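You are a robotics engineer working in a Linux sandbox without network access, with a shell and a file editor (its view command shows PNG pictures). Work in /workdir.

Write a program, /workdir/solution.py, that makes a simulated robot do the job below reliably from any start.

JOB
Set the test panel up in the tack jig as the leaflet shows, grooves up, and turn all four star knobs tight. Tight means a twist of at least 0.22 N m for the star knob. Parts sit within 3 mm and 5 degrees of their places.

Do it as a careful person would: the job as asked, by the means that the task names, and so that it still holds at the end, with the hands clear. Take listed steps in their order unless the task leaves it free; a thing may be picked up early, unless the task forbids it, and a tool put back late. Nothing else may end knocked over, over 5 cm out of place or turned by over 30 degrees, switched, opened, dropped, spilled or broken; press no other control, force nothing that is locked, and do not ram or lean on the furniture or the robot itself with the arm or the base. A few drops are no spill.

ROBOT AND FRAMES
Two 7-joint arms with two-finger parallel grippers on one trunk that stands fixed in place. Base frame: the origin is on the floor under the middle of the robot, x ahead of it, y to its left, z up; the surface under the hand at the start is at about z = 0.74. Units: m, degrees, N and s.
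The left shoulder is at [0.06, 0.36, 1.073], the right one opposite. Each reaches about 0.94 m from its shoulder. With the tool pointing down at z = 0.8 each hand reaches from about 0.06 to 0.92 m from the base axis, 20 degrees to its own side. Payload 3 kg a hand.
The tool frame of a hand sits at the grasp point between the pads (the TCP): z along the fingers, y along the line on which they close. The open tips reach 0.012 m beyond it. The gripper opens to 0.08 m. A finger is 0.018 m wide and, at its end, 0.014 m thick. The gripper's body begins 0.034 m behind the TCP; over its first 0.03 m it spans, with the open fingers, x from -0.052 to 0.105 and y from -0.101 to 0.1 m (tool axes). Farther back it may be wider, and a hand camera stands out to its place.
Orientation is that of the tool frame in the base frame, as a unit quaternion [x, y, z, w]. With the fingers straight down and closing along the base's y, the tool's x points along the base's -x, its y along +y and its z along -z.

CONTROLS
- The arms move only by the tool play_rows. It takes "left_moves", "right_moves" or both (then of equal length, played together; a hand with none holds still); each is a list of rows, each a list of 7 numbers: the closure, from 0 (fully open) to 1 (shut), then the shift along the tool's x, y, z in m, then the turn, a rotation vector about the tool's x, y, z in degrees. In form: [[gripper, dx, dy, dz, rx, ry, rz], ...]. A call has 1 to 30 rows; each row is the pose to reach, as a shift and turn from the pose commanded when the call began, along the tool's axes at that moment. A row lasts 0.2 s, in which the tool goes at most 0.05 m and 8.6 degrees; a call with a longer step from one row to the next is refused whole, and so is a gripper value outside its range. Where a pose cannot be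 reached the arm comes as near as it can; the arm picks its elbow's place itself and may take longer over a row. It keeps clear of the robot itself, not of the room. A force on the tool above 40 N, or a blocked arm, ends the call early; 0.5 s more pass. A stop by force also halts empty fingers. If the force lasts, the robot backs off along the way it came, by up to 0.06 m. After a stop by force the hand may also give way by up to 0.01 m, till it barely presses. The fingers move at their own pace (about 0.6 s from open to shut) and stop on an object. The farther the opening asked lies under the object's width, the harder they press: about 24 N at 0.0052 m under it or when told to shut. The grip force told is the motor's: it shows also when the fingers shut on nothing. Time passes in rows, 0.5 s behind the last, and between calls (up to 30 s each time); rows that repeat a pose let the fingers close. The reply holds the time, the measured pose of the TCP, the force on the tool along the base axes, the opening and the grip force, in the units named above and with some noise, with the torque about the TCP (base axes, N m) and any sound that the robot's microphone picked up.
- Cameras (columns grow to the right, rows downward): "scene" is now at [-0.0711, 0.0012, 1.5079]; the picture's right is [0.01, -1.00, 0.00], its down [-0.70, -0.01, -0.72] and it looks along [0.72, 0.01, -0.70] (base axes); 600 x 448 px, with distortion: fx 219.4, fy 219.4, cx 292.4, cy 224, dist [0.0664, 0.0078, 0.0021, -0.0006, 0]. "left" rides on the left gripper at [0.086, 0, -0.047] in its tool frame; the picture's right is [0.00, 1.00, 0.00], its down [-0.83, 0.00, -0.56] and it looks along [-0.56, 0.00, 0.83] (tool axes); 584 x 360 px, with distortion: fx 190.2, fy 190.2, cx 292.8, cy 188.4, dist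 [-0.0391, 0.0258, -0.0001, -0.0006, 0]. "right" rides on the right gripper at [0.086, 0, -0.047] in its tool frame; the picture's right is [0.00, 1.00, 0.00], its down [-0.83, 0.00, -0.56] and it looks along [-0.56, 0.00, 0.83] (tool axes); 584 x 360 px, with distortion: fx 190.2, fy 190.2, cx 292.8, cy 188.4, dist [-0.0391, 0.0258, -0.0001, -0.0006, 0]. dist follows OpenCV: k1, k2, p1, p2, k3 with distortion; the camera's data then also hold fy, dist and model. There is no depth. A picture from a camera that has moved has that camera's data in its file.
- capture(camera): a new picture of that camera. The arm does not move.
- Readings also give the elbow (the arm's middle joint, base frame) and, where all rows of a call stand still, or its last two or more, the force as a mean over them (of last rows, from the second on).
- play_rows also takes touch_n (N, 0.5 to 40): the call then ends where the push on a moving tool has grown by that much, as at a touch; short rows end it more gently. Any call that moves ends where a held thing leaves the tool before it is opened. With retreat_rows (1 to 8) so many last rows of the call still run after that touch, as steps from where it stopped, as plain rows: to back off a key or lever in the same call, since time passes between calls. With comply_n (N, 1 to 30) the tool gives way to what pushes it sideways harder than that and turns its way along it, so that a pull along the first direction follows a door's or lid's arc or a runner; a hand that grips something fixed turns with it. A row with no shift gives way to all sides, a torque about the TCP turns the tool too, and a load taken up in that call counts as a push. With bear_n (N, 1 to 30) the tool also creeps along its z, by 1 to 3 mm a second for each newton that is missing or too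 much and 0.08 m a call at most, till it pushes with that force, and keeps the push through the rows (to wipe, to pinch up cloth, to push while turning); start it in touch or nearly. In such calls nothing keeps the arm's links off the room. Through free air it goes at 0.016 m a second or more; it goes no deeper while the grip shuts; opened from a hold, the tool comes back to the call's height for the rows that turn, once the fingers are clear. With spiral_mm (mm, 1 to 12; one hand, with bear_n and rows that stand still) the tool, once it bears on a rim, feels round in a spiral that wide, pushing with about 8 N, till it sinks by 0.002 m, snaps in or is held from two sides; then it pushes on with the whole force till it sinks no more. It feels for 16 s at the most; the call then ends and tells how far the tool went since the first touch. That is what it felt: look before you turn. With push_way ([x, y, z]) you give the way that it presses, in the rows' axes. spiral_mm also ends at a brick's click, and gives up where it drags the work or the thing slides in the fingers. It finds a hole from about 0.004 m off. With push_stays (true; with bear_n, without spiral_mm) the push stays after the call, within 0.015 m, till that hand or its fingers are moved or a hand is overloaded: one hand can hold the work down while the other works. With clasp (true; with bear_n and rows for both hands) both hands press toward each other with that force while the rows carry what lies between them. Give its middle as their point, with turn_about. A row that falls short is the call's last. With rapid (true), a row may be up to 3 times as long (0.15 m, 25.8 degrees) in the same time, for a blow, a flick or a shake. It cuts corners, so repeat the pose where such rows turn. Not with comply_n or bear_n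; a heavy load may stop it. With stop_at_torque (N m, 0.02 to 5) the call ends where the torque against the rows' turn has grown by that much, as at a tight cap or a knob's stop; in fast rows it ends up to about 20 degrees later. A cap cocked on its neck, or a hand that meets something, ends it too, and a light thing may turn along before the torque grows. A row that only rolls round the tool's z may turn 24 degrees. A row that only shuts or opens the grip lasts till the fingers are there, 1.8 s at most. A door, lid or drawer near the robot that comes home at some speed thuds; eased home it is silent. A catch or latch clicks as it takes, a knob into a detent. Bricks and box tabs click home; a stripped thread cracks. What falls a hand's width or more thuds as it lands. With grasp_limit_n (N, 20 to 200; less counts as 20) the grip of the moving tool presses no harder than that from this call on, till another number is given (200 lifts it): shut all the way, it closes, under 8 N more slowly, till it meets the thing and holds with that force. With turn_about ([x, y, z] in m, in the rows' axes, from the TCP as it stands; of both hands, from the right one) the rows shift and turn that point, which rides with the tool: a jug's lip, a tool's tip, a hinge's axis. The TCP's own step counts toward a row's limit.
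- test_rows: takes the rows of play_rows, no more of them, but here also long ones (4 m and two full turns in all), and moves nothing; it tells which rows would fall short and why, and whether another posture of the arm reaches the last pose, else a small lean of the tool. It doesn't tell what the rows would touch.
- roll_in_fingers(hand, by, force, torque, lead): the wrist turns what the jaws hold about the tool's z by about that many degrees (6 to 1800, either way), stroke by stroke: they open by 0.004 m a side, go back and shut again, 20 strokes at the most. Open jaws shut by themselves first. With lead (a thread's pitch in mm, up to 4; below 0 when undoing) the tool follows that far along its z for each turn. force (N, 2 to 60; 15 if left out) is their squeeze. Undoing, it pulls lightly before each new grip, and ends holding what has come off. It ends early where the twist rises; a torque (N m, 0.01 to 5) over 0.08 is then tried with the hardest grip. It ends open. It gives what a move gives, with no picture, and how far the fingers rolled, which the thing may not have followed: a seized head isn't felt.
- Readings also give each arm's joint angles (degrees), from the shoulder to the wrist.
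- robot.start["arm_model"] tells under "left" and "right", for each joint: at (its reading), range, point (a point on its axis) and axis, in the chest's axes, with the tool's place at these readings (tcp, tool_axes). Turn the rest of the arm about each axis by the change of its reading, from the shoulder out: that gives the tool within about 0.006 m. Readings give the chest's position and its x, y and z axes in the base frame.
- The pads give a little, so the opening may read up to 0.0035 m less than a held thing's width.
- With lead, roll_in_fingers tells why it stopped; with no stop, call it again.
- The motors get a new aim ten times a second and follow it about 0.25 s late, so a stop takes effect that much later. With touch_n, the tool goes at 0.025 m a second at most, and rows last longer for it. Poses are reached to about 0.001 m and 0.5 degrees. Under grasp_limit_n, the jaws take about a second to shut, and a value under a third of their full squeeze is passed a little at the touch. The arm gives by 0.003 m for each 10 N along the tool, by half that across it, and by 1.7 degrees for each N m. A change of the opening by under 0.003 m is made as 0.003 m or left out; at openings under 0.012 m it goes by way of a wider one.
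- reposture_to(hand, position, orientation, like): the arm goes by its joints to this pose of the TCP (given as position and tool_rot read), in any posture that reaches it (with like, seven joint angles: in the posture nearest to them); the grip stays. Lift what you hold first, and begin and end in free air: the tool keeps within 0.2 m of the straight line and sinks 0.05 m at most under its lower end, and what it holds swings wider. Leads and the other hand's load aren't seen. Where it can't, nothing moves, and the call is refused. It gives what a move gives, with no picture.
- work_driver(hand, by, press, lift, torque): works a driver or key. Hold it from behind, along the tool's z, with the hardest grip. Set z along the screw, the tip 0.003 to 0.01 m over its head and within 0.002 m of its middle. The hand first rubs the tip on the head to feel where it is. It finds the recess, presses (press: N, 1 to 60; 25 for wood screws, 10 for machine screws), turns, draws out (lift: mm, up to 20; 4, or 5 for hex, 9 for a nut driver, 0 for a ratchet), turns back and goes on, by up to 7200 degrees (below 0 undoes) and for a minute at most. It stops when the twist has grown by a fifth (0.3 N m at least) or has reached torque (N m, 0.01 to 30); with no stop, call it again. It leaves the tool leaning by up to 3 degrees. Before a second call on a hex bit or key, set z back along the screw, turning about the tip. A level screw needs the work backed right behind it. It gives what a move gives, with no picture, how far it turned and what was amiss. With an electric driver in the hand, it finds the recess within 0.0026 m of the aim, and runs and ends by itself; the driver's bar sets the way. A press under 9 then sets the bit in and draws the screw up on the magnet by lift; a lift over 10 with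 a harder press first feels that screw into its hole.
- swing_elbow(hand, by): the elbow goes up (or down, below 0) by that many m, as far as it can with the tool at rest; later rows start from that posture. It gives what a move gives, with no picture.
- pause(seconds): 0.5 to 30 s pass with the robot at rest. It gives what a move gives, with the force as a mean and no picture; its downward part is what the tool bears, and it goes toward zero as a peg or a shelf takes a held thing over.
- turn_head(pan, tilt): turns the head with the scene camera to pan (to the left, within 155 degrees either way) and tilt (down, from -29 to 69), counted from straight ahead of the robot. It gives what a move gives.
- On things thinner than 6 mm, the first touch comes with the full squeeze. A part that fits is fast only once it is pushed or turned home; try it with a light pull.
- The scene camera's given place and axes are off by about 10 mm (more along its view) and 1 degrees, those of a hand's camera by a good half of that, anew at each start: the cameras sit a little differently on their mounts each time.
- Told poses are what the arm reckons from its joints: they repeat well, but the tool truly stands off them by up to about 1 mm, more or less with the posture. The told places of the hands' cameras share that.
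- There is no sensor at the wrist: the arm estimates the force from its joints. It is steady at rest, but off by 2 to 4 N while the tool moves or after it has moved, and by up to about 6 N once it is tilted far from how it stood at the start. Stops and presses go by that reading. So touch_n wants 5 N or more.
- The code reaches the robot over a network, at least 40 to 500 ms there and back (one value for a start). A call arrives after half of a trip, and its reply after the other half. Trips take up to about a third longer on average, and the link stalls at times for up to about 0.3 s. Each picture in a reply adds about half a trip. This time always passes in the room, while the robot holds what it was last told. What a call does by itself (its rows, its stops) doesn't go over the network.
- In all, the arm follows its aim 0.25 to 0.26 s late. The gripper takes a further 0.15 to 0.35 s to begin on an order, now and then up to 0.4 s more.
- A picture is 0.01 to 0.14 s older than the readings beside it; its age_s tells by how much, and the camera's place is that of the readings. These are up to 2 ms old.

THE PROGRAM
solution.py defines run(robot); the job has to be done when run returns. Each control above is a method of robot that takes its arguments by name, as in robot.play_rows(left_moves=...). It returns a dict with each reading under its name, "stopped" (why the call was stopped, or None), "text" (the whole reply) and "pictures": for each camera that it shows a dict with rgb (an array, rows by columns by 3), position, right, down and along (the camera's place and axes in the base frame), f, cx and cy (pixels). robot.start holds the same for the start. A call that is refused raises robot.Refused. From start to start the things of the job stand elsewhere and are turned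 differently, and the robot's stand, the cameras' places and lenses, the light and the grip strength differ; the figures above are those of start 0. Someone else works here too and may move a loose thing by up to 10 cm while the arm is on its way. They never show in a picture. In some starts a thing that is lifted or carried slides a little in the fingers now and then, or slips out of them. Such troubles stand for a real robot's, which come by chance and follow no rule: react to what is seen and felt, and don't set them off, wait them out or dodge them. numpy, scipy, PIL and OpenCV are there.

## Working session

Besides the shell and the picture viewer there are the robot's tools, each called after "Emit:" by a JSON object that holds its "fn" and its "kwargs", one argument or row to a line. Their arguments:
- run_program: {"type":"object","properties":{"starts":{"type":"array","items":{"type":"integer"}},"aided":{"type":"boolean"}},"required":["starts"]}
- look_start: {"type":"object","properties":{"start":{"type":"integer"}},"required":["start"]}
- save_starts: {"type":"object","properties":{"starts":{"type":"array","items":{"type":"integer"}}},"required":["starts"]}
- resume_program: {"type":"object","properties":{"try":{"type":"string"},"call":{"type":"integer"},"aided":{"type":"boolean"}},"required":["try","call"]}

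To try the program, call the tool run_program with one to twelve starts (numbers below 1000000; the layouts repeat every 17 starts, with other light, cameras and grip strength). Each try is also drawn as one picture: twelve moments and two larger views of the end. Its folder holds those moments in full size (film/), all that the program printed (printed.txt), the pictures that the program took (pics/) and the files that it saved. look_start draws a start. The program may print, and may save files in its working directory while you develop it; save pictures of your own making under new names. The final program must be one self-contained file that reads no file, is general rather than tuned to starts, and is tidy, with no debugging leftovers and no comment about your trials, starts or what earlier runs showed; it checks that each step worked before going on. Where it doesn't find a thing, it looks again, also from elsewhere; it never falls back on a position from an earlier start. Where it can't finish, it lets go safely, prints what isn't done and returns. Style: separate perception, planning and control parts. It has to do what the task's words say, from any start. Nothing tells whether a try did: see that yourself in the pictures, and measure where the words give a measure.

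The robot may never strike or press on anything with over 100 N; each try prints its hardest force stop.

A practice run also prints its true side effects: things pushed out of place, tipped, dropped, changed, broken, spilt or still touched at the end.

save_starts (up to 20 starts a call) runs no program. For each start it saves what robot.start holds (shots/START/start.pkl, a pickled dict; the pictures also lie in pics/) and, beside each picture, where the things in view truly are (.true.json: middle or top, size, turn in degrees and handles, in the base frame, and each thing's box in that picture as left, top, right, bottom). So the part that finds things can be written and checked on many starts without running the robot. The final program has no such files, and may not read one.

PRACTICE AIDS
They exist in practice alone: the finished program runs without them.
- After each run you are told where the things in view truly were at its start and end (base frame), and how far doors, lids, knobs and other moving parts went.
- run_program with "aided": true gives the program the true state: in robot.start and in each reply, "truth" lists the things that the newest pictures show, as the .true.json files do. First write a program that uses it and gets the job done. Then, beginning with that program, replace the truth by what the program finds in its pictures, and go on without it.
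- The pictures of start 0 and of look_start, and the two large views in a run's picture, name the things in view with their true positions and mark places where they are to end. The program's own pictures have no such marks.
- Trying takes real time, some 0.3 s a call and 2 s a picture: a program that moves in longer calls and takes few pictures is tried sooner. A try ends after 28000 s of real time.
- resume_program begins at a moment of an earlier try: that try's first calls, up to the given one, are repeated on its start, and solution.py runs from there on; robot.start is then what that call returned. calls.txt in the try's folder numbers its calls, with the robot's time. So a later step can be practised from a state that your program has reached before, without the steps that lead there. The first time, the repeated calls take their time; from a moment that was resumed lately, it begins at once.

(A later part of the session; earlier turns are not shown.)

```bash
cd /workdir/dev; cat src/65_scout.py; cat t_cal2.py; cat rl.py
```

```text
# ======================================================================
# Control: looking for things
# ======================================================================

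PARTS = {BACKING: 2, TAB: 4, MIDDLE: 1, SILL: 2, PIN: 4, CLAMP: 2, KNOB: 4, RACK: 1}


class Scout:
    """Moves the hands' cameras about and keeps the bench up to date with what they show."""

    def __init__(self, crew):
        self.crew = crew
        self.bench = None
        self.jig_for = {}

    def get_bearings(self):
        """Find the jig, fit each hand's camera to it, and find the parts. `jig_for` is the jig as each arm reckons it."""
        views, rough = [], None
        for x, y, height, lean in ((0.62, 0.27, 0.28, -15), (0.70, 0.20, 0.24, -5), (0.60, 0.36, 0.32, -20)):
            for arm in self.crew.arms.values():
                arm.move(hand_pose((x, arm.reach.sign * y, NOMINAL_TABLE_Z + height), 0, lean), rest=2)
                views.append(arm.look() if arm.camera else arm.first_look(NOMINAL_TABLE_Z))
            rough = find_jig(views, NOMINAL_TABLE_Z)
            if rough:
                break
        else:
            raise Setback("the jig wasn't found")
        for side in self.crew.arms:
            arm = self.crew.use(side)
            self.jig_for[side] = self.measure_jig(arm, rough)
            stands = ((0.78, 0.36, -90, -5), (0.80, 0.30, 0, 0), (0.64, 0.30, 0, -15))
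            views += self.crew.pictures_from(arm, [hand_pose((x, arm.reach.sign * y, rough.p[2] + 0.17), arm.reach.sign * yaw, lean)
                                                   for x, y, yaw, lean in stands])
        jig = self.jig_for["left"].toward(self.jig_for["right"], 0.5)
        top = TopView(views, (0.45, -0.62), (1.05, 0.62))
        reaches = {side: arm.reach for side, arm in self.crew.arms.items()}
        bench = self.bench = self.crew.bench = Bench(reaches, jig, top.table_outline(jig.p[2] - PLATE_THICKNESS))
        bench.loose = find_parts(top, bench.table_z, PARTS, [bench.jig])
        for kind, count in PARTS.items():
            found = [thing for thing in bench.loose if thing.kind is kind]
            bench.missing += [Thing(kind, found[0].pose if found else jig) for _ in range(count - len(found))]

    def measure_jig(self, arm, rough):
        """Pictures of the jig from several sides, and from more if those don't agree."""
        s, views = arm.reach.sign, []
        for stands in ((((-0.03, 0, 0.13), 0, 0), ((-0.07, 0, 0.125), 0, 20), ((-0.02, s * 0.03, 0.135), -90, 0), ((-0.04, s * 0.05, 0.14), -180, 0)),
                       (((-0.04, 0, 0.16), -135, 0), ((-0.04, s * 0.02, 0.16), -45, 5), ((-0.03, s * 0.03, 0.15), 45, 0))):
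            views += self.crew.pictures_from(arm, [hand_pose(rough.p + offset, s * yaw, lean) for offset, yaw, lean in stands])
            arm.camera.error = np.zeros(6)
            jig = calibrate(views, rough) if len(views) > 2 else None
            if jig:
                return jig
        raise Setback(f"the {arm.side} camera's pictures of the jig don't agree")

    def look_round(self, point, side=None):
        """Pictures of a place from several sides, beginning at the side that the hand is nearest to."""
        arm = self.crew.use(side or self.bench.nearest_side(point))
        arm.intend_opening(MAX_OPENING)
        poses = self.bench.viewpoints(arm.side, point)
        if poses and arm.reach.turning(arm.aim, poses[0]) > arm.reach.turning(arm.aim, poses[-1]):
            poses.reverse()
        return self.crew.pictures_from(arm, poses)

    def sight(self, arm, thing, tool):
        """Look at a loose part from just above before it is touched; it is a setback if it or a neighbour has moved."""
        bench, view = self.bench, self.crew.picture_from(arm, tool)
        gone = [other for other in bench.loose if not other.sure and is_gone(other, view, bench.bodies(other))]
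        if thing.is_upright:
            seen = refit(thing.kind, thing.pose, [view], bench.bodies(thing))
            note(' sight', round(seen.score, 2), D(thing.pose.inv() @ seen.pose), truth_near(thing.kind, seen.pose))
            pose = Pose(seen.pose.p, thing.pose.R) if thing.kind is PIN else seen.pose
            if seen.score > 0.3 and thing.distance_to(pose) < 0.005:
                thing.pose, gone = pose, [other for other in gone if other is not thing]
            elif not thing.sure:
                gone.append(thing)
        for other in gone:
            bench.doubt(other)
        if gone:
            raise Setback(f"the {gone[-1].kind.name} isn't where it was")

    def sits_right(self, slot, views):
        """Whether these pictures, all from one hand, show the slot's part in its place."""
        thing = self.bench.fitted[slot]
        side = next(side for side, arm in self.crew.arms.items() if arm.camera is views[0].camera)
        expected = self.jig_for[side] @ self.bench.jig.pose.inv() @ thing.pose
        others = self.bench.bodies(thing)
        seen = best_fit((KNOB,), expected, views, others) if slot.kind is KNOB else fit_upright(slot.kind, expected, views, others, False)
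        off = expected.inv() @ seen.pose
        note(' sits', slot, len(views), round(seen.score, 2), D(off), truth_near(slot.kind, Pose.flat(.755, .05, .76) @ slot.place))
        least_score, most_off = (0.4, 0.0027) if len(views) > 1 else (0.45 if slot.kind is PIN else 0.55, 0.0023)
        return (seen.score > least_score and np.linalg.norm(off.p) < most_off and (slot.kind in (PIN, KNOB) or abs(off.yaw) < 5)
                and not perched(slot.kind, expected, views, others))

    def confirm(self, arm, slot):
        """See that a part that has just been let go sits in its slot: from here if that leaves no doubt, else from all round."""
        if slot.kind is BACKING or not self.sits_right(slot, [arm.look()]):
            views = self.look_round(self.bench.jig.pose(slot.place.p), arm.side)
            if not (views and self.sits_right(slot, views)):
                raise Setback(f"{slot} doesn't sit right")

    def review_fitted(self, views):
        """Check the fitted parts that these pictures show well; one that doesn't sit right is booked as missing."""
        bench = self.bench
        for slot, thing in list(bench.fitted.items()):
            if not thing.sure and is_in_sight(thing, views, bench.bodies(thing)) and not self.sits_right(slot, views):
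                bench.doubt(thing)

    def review_loose(self, views):
        """Bring the loose things that these pictures show well up to date; one that has gone is booked as missing."""
        bench = self.bench
        for thing in list(bench.loose):
            others = bench.bodies(thing)
            if sum(is_gone(thing, view, others) for view in views) >= 2:
                bench.doubt(thing)
            elif thing.is_upright and not thing.sure and is_in_sight(thing, views, others):
                seen = refit(thing.kind, thing.pose, views, others)
                note('  review', thing.kind.name, round(seen.score, 2), D(thing.pose.inv() @ seen.pose))
                if seen.score > 0.3:
                    thing.pose = seen.pose
                else:
                    bench.doubt(thing)

    def search(self):
        """Look for the missing things where they last were, then all over the table; those not found are given up.

        The fitted parts in the pictures are checked last, since a thing that is still missing may lie on them.
        """
        bench, visited, unchecked = self.bench, [], []
        while bench.missing:
            places = [thing.centre for thing in bench.missing]
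            places += sorted(bench.search_places(), key=lambda place: np.linalg.norm(place - places[0]))
            place = next((place for place in places if all(np.linalg.norm((place - other)[:2]) > 0.05 for other in visited)), None)
            if place is None:
                print("Not found:", ", ".join(thing.kind.name for thing in bench.missing))
                bench.missing = []
                return
            visited.append(place)
            unchecked.append((self.look_round(place), place))
            self.pick_out_all(*unchecked[-1])
            while unchecked and not bench.missing:
                views, place = unchecked.pop()
                self.review_fitted(views)
                if bench.missing:
                    self.pick_out_all(views, place)

    def pick_out_all(self, views, place):
        """Book the missing things that lie about this place, each after a look from close by."""
        bench = self.bench
        self.review_loose(views)
        for lost in sorted(bench.missing, key=lambda thing: -thing.kind.model.radius):
            found = self.pick_out(lost, views, place, 0.2)
            if found.score > 0.05 and (found.score < 0.2 or np.linalg.norm((found.centre - place)[:2]) > 0.05):
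                first, closer = found, self.look_round(found.centre)
                self.review_loose(closer)
                found = self.pick_out(first, closer, first.centre, 0.04)
                found.score += 0.04 * (found.distance_to(first.pose) < 0.004)
            if found.score > 0.14:
                found.sure = True
                bench.forget(lost)
                bench.enter(found)

    def pick_out(self, lost, views, place, radius):
        """The likeliest such thing that the pictures show within this radius of the place, at an open slot or anywhere."""
        bench, kind, area = self.bench, lost.kind, self.bench.area(place, radius)
        if not (views and len(area)):
            return Thing(kind, lost.pose)
        slots = [bench.jig.pose @ slot.place for slot in bench.open_slots() if slot.kind is kind]
        slots = [pose for pose in slots if np.linalg.norm((pose.p - place)[:2]) < radius]
        found = find_seated(kind, views, bench.bodies(), slots)
        if not found:
            hints = [lost.pose, *slots] if np.linalg.norm(lost.centre - place) < 0.2 else slots
            found = identify(kind, views, bench.things(), bench.table_z, area, hints)
            found.score *= bench.covers(found.centre)
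        note(' search' if radius > 0.1 else '  closer', kind.name, M(place), 'at', M(found.centre), round(found.pose.tilt), round(found.score, 2), truth_near(found.kind, found.pose))
        return found
from rl import *
import sys
r=Run(sys.argv[1]); ims=[]
for n,a,k,res,t in r.calls('calibrate'):
    views,rough=a; print(n,len(views),D(rough),res and D(res))
    views[0].camera.error=np.zeros(6); camera=views[0].camera; x=np.zeros(10); jig=rough
    for reach in (12, 12, 9, 7, 5, 4, 3, 2, 2):
        sets = [EdgeSet(view, JIG.model, nudged(jig, x), choose=jig_edges).search(reach, JIG_POLARITY) for view in views]
        def misfit(v): return np.concatenate([e.misfit(nudged(jig, v), e.view.told @ Pose.twist(v[4:])) for e in sets])
        x, _ = robust_fit(misfit, np.concatenate([e.weight for e in sets]), x, [0.05, 0.05, 0.01, 0.2] + [0.01] * 3 + [0.02] * 3, max(reach / 4, 0.5))
        camera.error = x[4:]
    print(D(nudged(jig,x)),M(x[4:7]),np.degrees(x[7:]).round(2),[round(e.matched().mean(),2) for e in sets],[round((e.weight>.1).mean(),2) for e in sets])
    ims=[overlay(v,[Thing(JIG,nudged(jig,x))],1,label=False) for v in views[:4]]
save(ims,2)
from lib import *
KINDS={k.name:k for k in (BACKING,TAB,MIDDLE,SILL,PIN,CLAMP,KNOB,RACK,JIG)}
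class Run:
    def __init__(s,name):
        s.dir=glob.glob(f'/workdir/runs/{name}*')[0]; s.log,s.raw=pickle.load(open(s.dir+'/log.pkl','rb')); s.cams={}; s.v={}
    def view(s,i):
        if i not in s.v:
            p,c,o,n=s.raw[i]; cam=None
            if c:
                key=tuple(c[1])
                if key not in s.cams: s.cams[key]=HandCamera(Pose(c[0][1],c[0][2])); s.cams[key].error=c[1]; s.cams[key].table_tone=c[2]
                cam=s.cams[key]
            s.v[i]=View(p,cam,o); s.v[i].call=n
        return s.v[i]
    def at(s,call): return s.view([i for i,r in enumerate(s.raw) if r[3]<=call][-1])
    def rich(s,x):
        if isinstance(x,tuple):
            if x[0]=='Pose': return Pose(x[1],x[2])
            if x[0]=='Kind': return KINDS[x[1]]
            if x[0]=='Model': return KINDS[x[1]].model
            if x[0]=='Thing': return Thing(KINDS[x[1]],s.rich(x[2]),*x[3:])
            if x[0]=='View': return s.view(x[1])
        if isinstance(x,list): return [s.rich(y) for y in x]
        if isinstance(x,dict): return {k:s.rich(v) for k,v in x.items()}
        return x
    def calls(s,name): return [(n,s.rich(a),s.rich(k),s.rich(r),t) for f,n,a,k,r,t in s.log if f==name]
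def M(v): return np.round(np.asarray(v)*1000,1).tolist()
def D(pose): return f"{M(pose.p)} {np.round(Rotation.from_matrix(pose.R).as_rotvec(degrees=True),1).tolist()}"
def around(view,pts,m=25):
    u=view.project(pts); h,w=view.rgb.shape[:2]
    return (*np.clip(u.min(0)-m,0,(w,h)),*np.clip(u.max(0)+m,0,(w,h)))
```

```bash
cd /workdir/dev; cat src/30_edges.py; cat src/10_geometry.py
```

```text
# ======================================================================
# Perception: pictures and edge fitting
# ======================================================================

class HandCamera:
    """A hand's camera: where it is said to sit on the tool, and where it is found to sit."""

    def __init__(self, told):
        self.told = told
        self.error = np.zeros(6)
        self.table_tone = None

    @property
    def mount(self):
        return self.told @ Pose.twist(self.error)


def ramp(values, low, high):
    return np.clip((values - low) / (high - low), 0, 1)


def camera_pose(picture):
    u, _, vt = np.linalg.svd(np.array([picture["right"], picture["down"], picture["along"]], float).T)
    return Pose(picture["position"], u @ vt)


class View:
    """One picture with its camera; hand pictures also know the tool's pose and opening."""

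    def __init__(self, picture, camera=None, opening=0.08):
        self.lens = Lens(picture)
        self.told = camera_pose(picture)
        self.camera = camera
        self.opening = opening
        self.rgb = np.asarray(picture["rgb"])[..., :3]
        self.smooth = cv2.GaussianBlur(self.rgb.astype(np.float32), (0, 0), 0.6)
        self.tool = self.told @ camera.told.inv() if camera else None
        self.blockers = [(gripper_model(round(opening, 3), False), self.tool)] if camera else []

    @property
    def pose(self):
        return self.told @ Pose.twist(self.camera.error) if self.camera else self.told

    def project(self, points, pose=None):
        pose = pose or self.pose
        return self.lens.project((points - pose.p) @ pose.R)

    def ground(self, pixels, z):
        """The points at height z that these pixels show."""
        pose = self.pose
        ways = self.lens.rays(pixels) @ pose.R.T
        return pose.p + ways * ((z - pose.p[2]) / np.minimum(ways[:, 2:], -1e-3))

    def frames(self, points, margin=3):
        """Which points fall inside the picture."""
        pose = self.pose
        q = (points - pose.p) @ pose.R
        uv = self.lens.project(q)
        h, w = self.rgb.shape[:2]
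        return ((q[..., 2] > 0.02) & (uv[..., 0] > margin) & (uv[..., 0] < w - 1 - margin)
                & (uv[..., 1] > margin) & (uv[..., 1] < h - 1 - margin))

    def shows(self, points, others=(), grow=0.002):
        """Which points are in the picture and behind neither the gripper nor the other (model, pose) pairs."""
        seen = self.frames(points)
        eye = self.pose.p
        for (model, pose), margin in [(b, grow) for b in self.blockers] + [(o, 0.0) for o in others]:
            index = np.flatnonzero(seen)
            seen[index[model.hides(pose, eye, points[index], margin)]] = False
        return seen

    @cached_property
    def tone(self):
        """Per pixel: log(red / green), log(blue / green) and log(green)."""
        logs = np.log(cv2.GaussianBlur(self.rgb.astype(np.float32), (0, 0), 0.9) + 4)
        return np.dstack([logs[..., 0] - logs[..., 1], logs[..., 2] - logs[..., 1], logs[..., 1]])

    @cached_property
    def colours(self):
        """How much each pixel looks like each material, judged against the table top in the same picture."""
        table = self.camera.table_tone
        for _ in range(2):
            like = self.tone[(np.abs(self.tone - table) < (0.06, 0.08, 0.9)).all(-1)]
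            if len(like) > 3000:
                table = np.median(like, axis=0)
        red, blue, light = np.moveaxis(self.tone - table.astype(np.float32), -1, 0)
        neutral = ramp(blue, 0.10, 0.24) * ramp(blue, 0.58, 0.44)
        return {"metal": neutral * ramp(light, -1.4, -0.9),
                "black": np.maximum(neutral * ramp(light, 0.5, 0.0), ramp(light, -0.8, -1.1) * ramp(red, 0.2, 0.1)),
                "dark": neutral * ramp(light, -0.15, -0.40),
                "blue": ramp(blue, 0.40, 0.60),
                "copper": ramp(red, 0.07, 0.20),
                "yellow": ramp(blue, -0.25, -0.55) * ramp(red, 0.25, 0.12),
                "brass": ramp(blue, -0.05, -0.25),
                "table": ramp(np.abs(blue), 0.20, 0.10) * ramp(np.abs(red), 0.14, 0.07) * ramp(light, -1.0, -0.7)}

    @cached_property
    def clear(self):
        """A mask of the pixels that the gripper leaves free."""
        h, w = self.rgb.shape[:2]
        pixels = np.stack(np.meshgrid(np.arange(0, w, 2), np.arange(0, h, 2)), -1)
        free = self.shows(self.pose(unit(self.lens.rays(pixels)) * 0.3), grow=0.001).reshape(pixels.shape[:2])
        return cv2.resize(cv2.erode(free.astype(np.float32), np.ones((3, 3)), borderValue=0), (w, h))

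    def sample(self, pixels, image=None):
        image = self.smooth if image is None else image
        shape = pixels.shape[:-1]
        flat = pixels.reshape(-1, 2).astype(np.float32)
        padded = np.zeros((-(-len(flat) // 256) * 256 + 256, 2), np.float32)
        padded[:len(flat)] = flat
        values = cv2.remap(image, padded.reshape(-1, 256, 2), None, cv2.INTER_LINEAR, borderMode=cv2.BORDER_REPLICATE)
        return values.reshape(-1, *image.shape[2:])[:len(flat)].reshape(*shape, *image.shape[2:])


class EdgeSet:
    """The visible edge points of a posed model in one view, and the picture edges found next to them."""

    STEP = 0.5

    def __init__(self, view, model, pose, others=(), choose=None, rim_only=False):
        self.view, self.model = view, model
        points = pose(model.points)
        to_eye = unit(view.pose.p - points)
        facing_upper = ((model.upper @ pose.R.T) * to_eye).sum(1)
        facing_lower = ((model.lower @ pose.R.T) * to_eye).sum(1)
        outline = facing_upper * facing_lower < 0
        usable = outline | (model.sharp & (np.maximum(facing_upper, facing_lower) > 0))
        if choose is not None:
            usable &= choose(model, facing_upper, facing_lower)
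        index = np.flatnonzero(usable)
        index = index[view.shows(points[index], [(model, pose), *others])]
        pixels = view.project(points[index])
        along = view.project(points[index] + 0.001 * model.tangents[index] @ pose.R.T) - pixels
        long_enough = np.linalg.norm(along, axis=1) > 0.15
        self.index, self.pixels, self.along = index[long_enough], pixels[long_enough], unit(along[long_enough])
        self.local = model.points[self.index]
        self.normal = self.along[:, ::-1] * (1, -1)
        front = np.where((facing_upper > 0)[:, None], model.upper, model.lower)[self.index]
        back = np.where((facing_upper > 0)[:, None], model.lower, model.upper)[self.index]
        outward = unit(back - front * (back * front).sum(1, keepdims=True)) @ pose.R.T
        away = view.project(points[self.index] + 0.001 * outward) - self.pixels
        self.normal *= np.where((away * self.normal).sum(1) < 0, -1, 1)[:, None]
        if rim_only and len(self.index):
            beside = view.pose(unit(view.lens.rays(self.pixels + 2 * self.normal)) * 2.0)
            rim = ~model.hides(pose, view.pose.p, beside) | (model.tags[self.index] == "hole")
            self.index, self.pixels, self.along, self.normal, self.local = (
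                values[rim] for values in (self.index, self.pixels, self.along, self.normal, self.local))

    def profiles(self, reach, image=None):
        """Picture values across each edge point, from inside the face outward."""
        offsets = np.arange(-reach - 1, reach + 1.01, self.STEP)
        spots = (self.pixels[:, None, None] + offsets[None, :, None, None] * self.normal[:, None, None]
                 + np.array([-1.0, 0.0, 1.0])[None, None, :, None] * self.along[:, None, None])
        return offsets, self.view.sample(spots, image).mean(2)

    def search(self, reach, polarity=None, floor=3.0):
        """Find the edge near each point. Polarity is +1 for a face brighter than its outside, -1 for darker."""
        offsets, values = self.profiles(reach)
        change = values[:, 2:] - values[:, :-2]
        grey = change.mean(2)
        strength = np.sqrt(grey ** 2 + 4 * ((change - grey[..., None]) ** 2).mean(2))
        if polarity is not None:
            sign = polarity[self.index][:, None]
            strength = np.where(sign == 0, strength, np.maximum(-sign * grey, 0))
        return self._take_peaks(offsets[1:-1], strength, reach, floor)

    def search_colour(self, reach, colour):
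        """Find, near each point, where this colour ends."""
        offsets, values = self.profiles(reach + 1, self.view.colours[colour])
        return self._take_peaks(offsets[3:-3], np.maximum(values[:, :-6] - values[:, 6:], 0), reach, 0.15)

    def _take_peaks(self, offsets, strength, reach, floor):
        inner = strength[:, 1:-1]
        peak = (inner >= strength[:, :-2]) & (inner > strength[:, 2:])
        merit = np.where(peak, np.sqrt(inner), 0) * np.exp(-0.5 * (offsets[1:-1] / (0.7 * reach)) ** 2)
        best = merit.argmax(1) + 1
        rows = np.arange(len(best))
        a, b, c = strength[rows, best - 1], strength[rows, best], strength[rows, best + 1]
        fraction = np.clip(0.5 * (a - c) / np.minimum(a - 2 * b + c, -1e-6), -0.5, 0.5)
        self.offset = offsets[best] + fraction * self.STEP
        self.found = self.pixels + self.offset[:, None] * self.normal
        self.weight = np.where(merit.max(1, initial=0) > 0, np.clip((b - floor) / (3 * floor), 0, 1), 0)
        return self

    def misfit(self, pose, camera=None):
        """Pixels from the model's edges at this pose to the edges that were found."""
        return ((self.view.project(pose(self.local), camera) - self.found) * self.normal).sum(1)

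    def matched(self, within=1.0):
        return (np.abs(self.offset) < within) & (self.weight > 0.1)


def robust_fit(misfit, weight, start, spread, scale, rounds=3):
    """Gauss-Newton with Cauchy weights; the parameters are drawn toward zero with the given spreads."""
    x = np.array(start, float)
    for _ in range(rounds):
        r = misfit(x)
        J = np.column_stack([(misfit(x + step) - r) / 1e-5 for step in np.eye(len(x)) * 1e-5])
        w = weight / (1 + (r / scale) ** 2) / max(scale, 1.0) ** 2
        prior = 1 / np.asarray(spread, float) ** 2
        information = J.T @ (J * w[:, None]) + np.diag(prior)
        x -= np.linalg.solve(information, J.T @ (w * r) + prior * x)
    return x, information
# ======================================================================
# Geometry: poses, cameras and solid models
# ======================================================================

UP = np.array([0.0, 0.0, 1.0])


def unit(v):
    v = np.asarray(v, float)
    return v / np.maximum(np.linalg.norm(v, axis=-1, keepdims=True), 1e-12)


def spread_on_sphere(count):
    z, angle = np.linspace(-1, 1, 2 * count + 1)[1::2], np.arange(count) * np.pi * (3 - 5 ** 0.5)
    return np.column_stack([np.sqrt(1 - z * z) * np.cos(angle), np.sqrt(1 - z * z) * np.sin(angle), z])


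BEARINGS = spread_on_sphere(300)


def turn(axis, degrees):
    return Rotation.from_rotvec(unit(axis) * np.radians(degrees)).as_matrix()


def wrap(degrees, period=360.0):
    return (degrees + period / 2) % period - period / 2


class Pose:
    """A rigid placement: rotation matrix R and position p."""

    def __init__(self, p=(0, 0, 0), R=None):
        self.p = np.array(p, float)
        self.R = np.eye(3) if R is None else np.array(R, float)

    @staticmethod
    def flat(x, y, z, yaw=0.0):
        return Pose((x, y, z), turn(UP, yaw))

    @staticmethod
    def twist(v):
        return Pose(v[:3], Rotation.from_rotvec(v[3:]).as_matrix())

    def __matmul__(self, other):
        return Pose(self.p + self.R @ other.p, self.R @ other.R)

    def __call__(self, points):
        return np.asarray(points, float) @ self.R.T + self.p

    def inv(self):
        return Pose(-self.R.T @ self.p, self.R.T)

    def shifted(self, by):
        return Pose(self.p + by, self.R)

    def raised(self, by):
        return Pose(self.p + UP * by, self.R)

    def turned(self, axis, degrees, about=None):
        about = self.p if about is None else np.asarray(about, float)
        R = turn(axis, degrees)
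        return Pose(about + R @ (self.p - about), R @ self.R)

    def angle_to(self, other):
        return float(np.degrees(Rotation.from_matrix(self.R.T @ other.R).magnitude()))

    def toward(self, other, share):
        rotvec = Rotation.from_matrix(self.R.T @ other.R).as_rotvec() * share
        return Pose(self.p + (other.p - self.p) * share, self.R @ Rotation.from_rotvec(rotvec).as_matrix())

    @property
    def yaw(self):
        return float(np.degrees(np.arctan2(self.R[1, 0] - self.R[0, 1], self.R[0, 0] + self.R[1, 1])))

    @property
    def tilt(self):
        return float(np.degrees(np.arccos(np.clip(self.R[2, 2], -1, 1))))


class Lens:
    """Pinhole projection with OpenCV's distortion, in the camera's own axes."""

    def __init__(self, picture):
        self.f = np.array([picture["f"], picture.get("fy", picture["f"])], float)
        self.c = np.array([picture["cx"], picture["cy"]], float)
        self.dist = np.array(picture.get("dist", np.zeros(5)), float)

    def project(self, q):
        depth = np.maximum(q[..., 2], 1e-3)
        x, y = np.clip(q[..., 0] / depth, -3, 3), np.clip(q[..., 1] / depth, -3, 3)
        k1, k2, p1, p2, k3 = self.dist
        r2 = x * x + y * y
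        radial = 1 + r2 * (k1 + r2 * (k2 + r2 * k3))
        u = x * radial + 2 * p1 * x * y + p2 * (r2 + 2 * x * x)
        v = y * radial + p1 * (r2 + 2 * y * y) + 2 * p2 * x * y
        return np.stack([u, v], -1) * self.f + self.c

    def rays(self, pixels):
        K = np.array([[self.f[0], 0, self.c[0]], [0, self.f[1], self.c[1]], [0, 0, 1]])
        stop = (cv2.TERM_CRITERIA_COUNT | cv2.TERM_CRITERIA_EPS, 30, 1e-6)
        xy = cv2.undistortPointsIter(np.asarray(pixels, float).reshape(-1, 1, 2), K, self.dist, None, None, stop)
        return np.column_stack([xy.reshape(-1, 2), np.ones(len(xy))])


class Convex:
    """A convex solid: its corners, face planes (n.x + d <= 0 inside) and edges."""

    def __init__(self, corners, tag=""):
        self.corners = np.array(corners, float)
        self.tag = tag
        hull = ConvexHull(self.corners)
        planes, face_of = [], []
        for plane in hull.equations:
            same = [i for i, known in enumerate(planes) if known[:3] @ plane[:3] > 1 - 1e-8]
            if not same:
                planes.append(plane)
            face_of.append(same[0] if same else len(planes) - 1)
        self.planes = np.array(planes)
        self.edges = []
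        for a, (simplex, neighbours) in enumerate(zip(hull.simplices, hull.neighbors)):
            for k, b in enumerate(neighbours):
                if a < b and face_of[a] != face_of[b]:
                    self.edges.append((*np.delete(simplex, k), face_of[a], face_of[b]))
        self.centre = (self.corners.min(0) + self.corners.max(0)) / 2
        self.extent = np.ptp(self.corners, axis=0) / 2
        self.radius = np.linalg.norm(self.corners - self.centre, axis=1).max()

    def distance(self, points):
        """Signed distance to the nearest face plane: below zero inside."""
        return (points @ self.planes[:, :3].T + self.planes[:, 3]).max(-1)

    def entry(self, eye, ways, grow=0.0):
        """Where the rays eye + t * way enter the solid; inf for those that miss it."""
        start = self.planes[:, :3] @ eye + self.planes[:, 3] - grow
        slope = ways @ self.planes[:, :3].T
        slope[np.abs(slope) < 1e-12] = 1e-12
        t = -start / slope
        first = np.where(slope < 0, t, -np.inf).max(1)
        last = np.where(slope > 0, t, np.inf).min(1)
        return np.where((first < last) & (last > 0), first, np.inf)


def box(x, y, z, tag=""):
    return Convex([(a, b, c) for a in x for b in y for c in z], tag)


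def extrusion(profile, half_length, tag=""):
    """A convex x-z profile drawn out along y."""
    return Convex([(x, y, z) for x, z in profile for y in (-half_length, half_length)], tag)


def lathe(rings, at=(0, 0), sides=20, tag=""):
    """A convex body of revolution about a vertical axis, from (radius, z) rings."""
    angles = np.arange(sides) * 2 * np.pi / sides
    return Convex([(at[0] + r * np.cos(a), at[1] + r * np.sin(a), z) for r, z in rings for a in angles], tag)


class Model:
    """A union of convex solids, with points sampled on the edges that a camera can see."""

    def __init__(self, solids, holes=(), spacing=0.003):
        self.solids, self.spacing = solids, spacing
        self.corners = np.vstack([s.corners for s in solids])
        self.radius = np.linalg.norm(self.corners, axis=1).max()
        rows = []
        for index, solid in enumerate(solids):
            for i, j, fa, fb in solid.edges:
                a, b = solid.corners[i], solid.corners[j]
                na, nb = solid.planes[fa, :3], solid.planes[fb, :3]
                if na[2] < nb[2]:
                    na, nb = nb, na
                count = max(1, int(np.linalg.norm(b - a) / spacing))
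                for t in (np.arange(count) + 0.5) / count:
                    rows.append((*(a + (b - a) * t), *unit(b - a), *na, *nb, index))
        rows = np.array(rows)
        rows = rows[~self._at_joint(rows)]
        for x, y, z, radius, facing in holes:
            for a in np.arange(16) * np.pi / 8:
                out = np.array([np.cos(a), np.sin(a), 0])
                rows = np.vstack([rows, (*((x, y, z) + radius * out), *np.cross(UP, out), *(UP * facing), *-out, -1)])
        self.points, self.tangents = rows[:, 0:3], rows[:, 3:6]
        self.upper, self.lower = rows[:, 6:9], rows[:, 9:12]
        self.tags = np.array([solids[int(i)].tag if i >= 0 else "hole" for i in rows[:, 12]])
        self.sharp = (self.upper * self.lower).sum(1) < np.cos(np.radians(32))

    def _at_joint(self, rows):
        """Edge points where one solid merely meets another."""
        points, na, nb = rows[:, 0:3], rows[:, 6:9], rows[:, 9:12]
        joint = np.zeros(len(rows), bool)
        for index, solid in enumerate(self.solids):
            for out, along in ((na, nb), (nb, na)):
                inward = unit(along - out * (along * out).sum(1, keepdims=True))
                joint |= (solid.distance(points + 1e-4 * (out - inward)) < 0) & (rows[:, 12] != index)
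        return joint

    @cached_property
    def skin(self):
        """Points and outward normals spread over the outer faces."""
        rows = []
        for solid in self.solids:
            for plane in solid.planes:
                normal = plane[:3]
                a = unit(np.cross(normal, UP if abs(normal[2]) < 0.9 else (0, 1, 0)))
                axes = np.array([a, np.cross(normal, a)])
                flat = solid.corners[np.abs(solid.corners @ normal + plane[3]) < 1e-7] @ axes.T
                low, size = flat.min(0), np.ptp(flat, axis=0)
                steps = [low[k] + size[k] * (np.arange(n) + 0.5) / n for k, n in enumerate(np.ceil(size / 0.004))]
                points = np.stack(np.meshgrid(*steps), -1).reshape(-1, 2) @ axes - normal * plane[3]
                points = points[(solid.distance(points) < 1e-7) & (self.distance(points + 1e-4 * normal) > 0)]
                rows.append(np.hstack([points, np.tile(normal, (len(points), 1))]))
        rows = np.vstack(rows)
        return rows[:, :3], rows[:, 3:]

    @cached_property
    def cloud(self):
        return np.vstack([self.skin[0], self.corners, self.points[self.sharp]])

    def distance(self, points):
        return np.min([s.distance(points) for s in self.solids], axis=0)

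    def ranges(self, pose, eye, ways, grow=0.0):
        """How far these rays from the eye go till they meet the model; inf for those that miss it."""
        eye, ways = pose.inv()(eye), ways @ pose.R
        reach = np.full(len(ways), np.inf)
        in_line = np.flatnonzero(eye @ eye - (ways @ eye) ** 2 < (self.radius + 2 * abs(grow)) ** 2)
        ways = ways[in_line]
        for solid in self.solids if len(in_line) else ():
            offset = solid.centre - eye
            near = offset @ offset - (ways @ offset) ** 2 < (solid.radius + 2 * abs(grow)) ** 2
            if near.any():
                reach[in_line[near]] = np.minimum(reach[in_line[near]], solid.entry(eye, ways[near], grow))
        return reach

    def hides(self, pose, eye, points, grow=0.0):
        """Which of the points lie behind this model, seen from the eye."""
        return self.ranges(pose, eye, unit(points - eye), grow) < np.linalg.norm(points - eye, axis=1) - 0.0006

    @cached_property
    def aspects(self):
        """For each of the BEARINGS: an even sample of the edge points seen from there, and the length that each stands for."""
        samples, lengths = [], []
        for bearing in BEARINGS:
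            upper, lower = self.upper @ bearing, self.lower @ bearing
            index = np.flatnonzero((upper * lower < 0) | (self.sharp & (np.minimum(upper, lower) > 0.1)))
            index = index[~self.hides(Pose(), bearing * 10, self.points[index])]
            samples.append(np.random.default_rng(0).permutation(np.resize(np.random.default_rng(1).permutation(index), 160)))
            lengths.append(len(index) * self.spacing)
        return np.array(samples), np.array(lengths)

    @cached_property
    def skin_aspects(self):
        """For each of the BEARINGS: which points of the skin are seen from there."""
        points, normals = self.skin
        return np.array([(normals @ bearing > 0.2) & ~self.hides(Pose(), bearing * 10, points) for bearing in BEARINGS])
```

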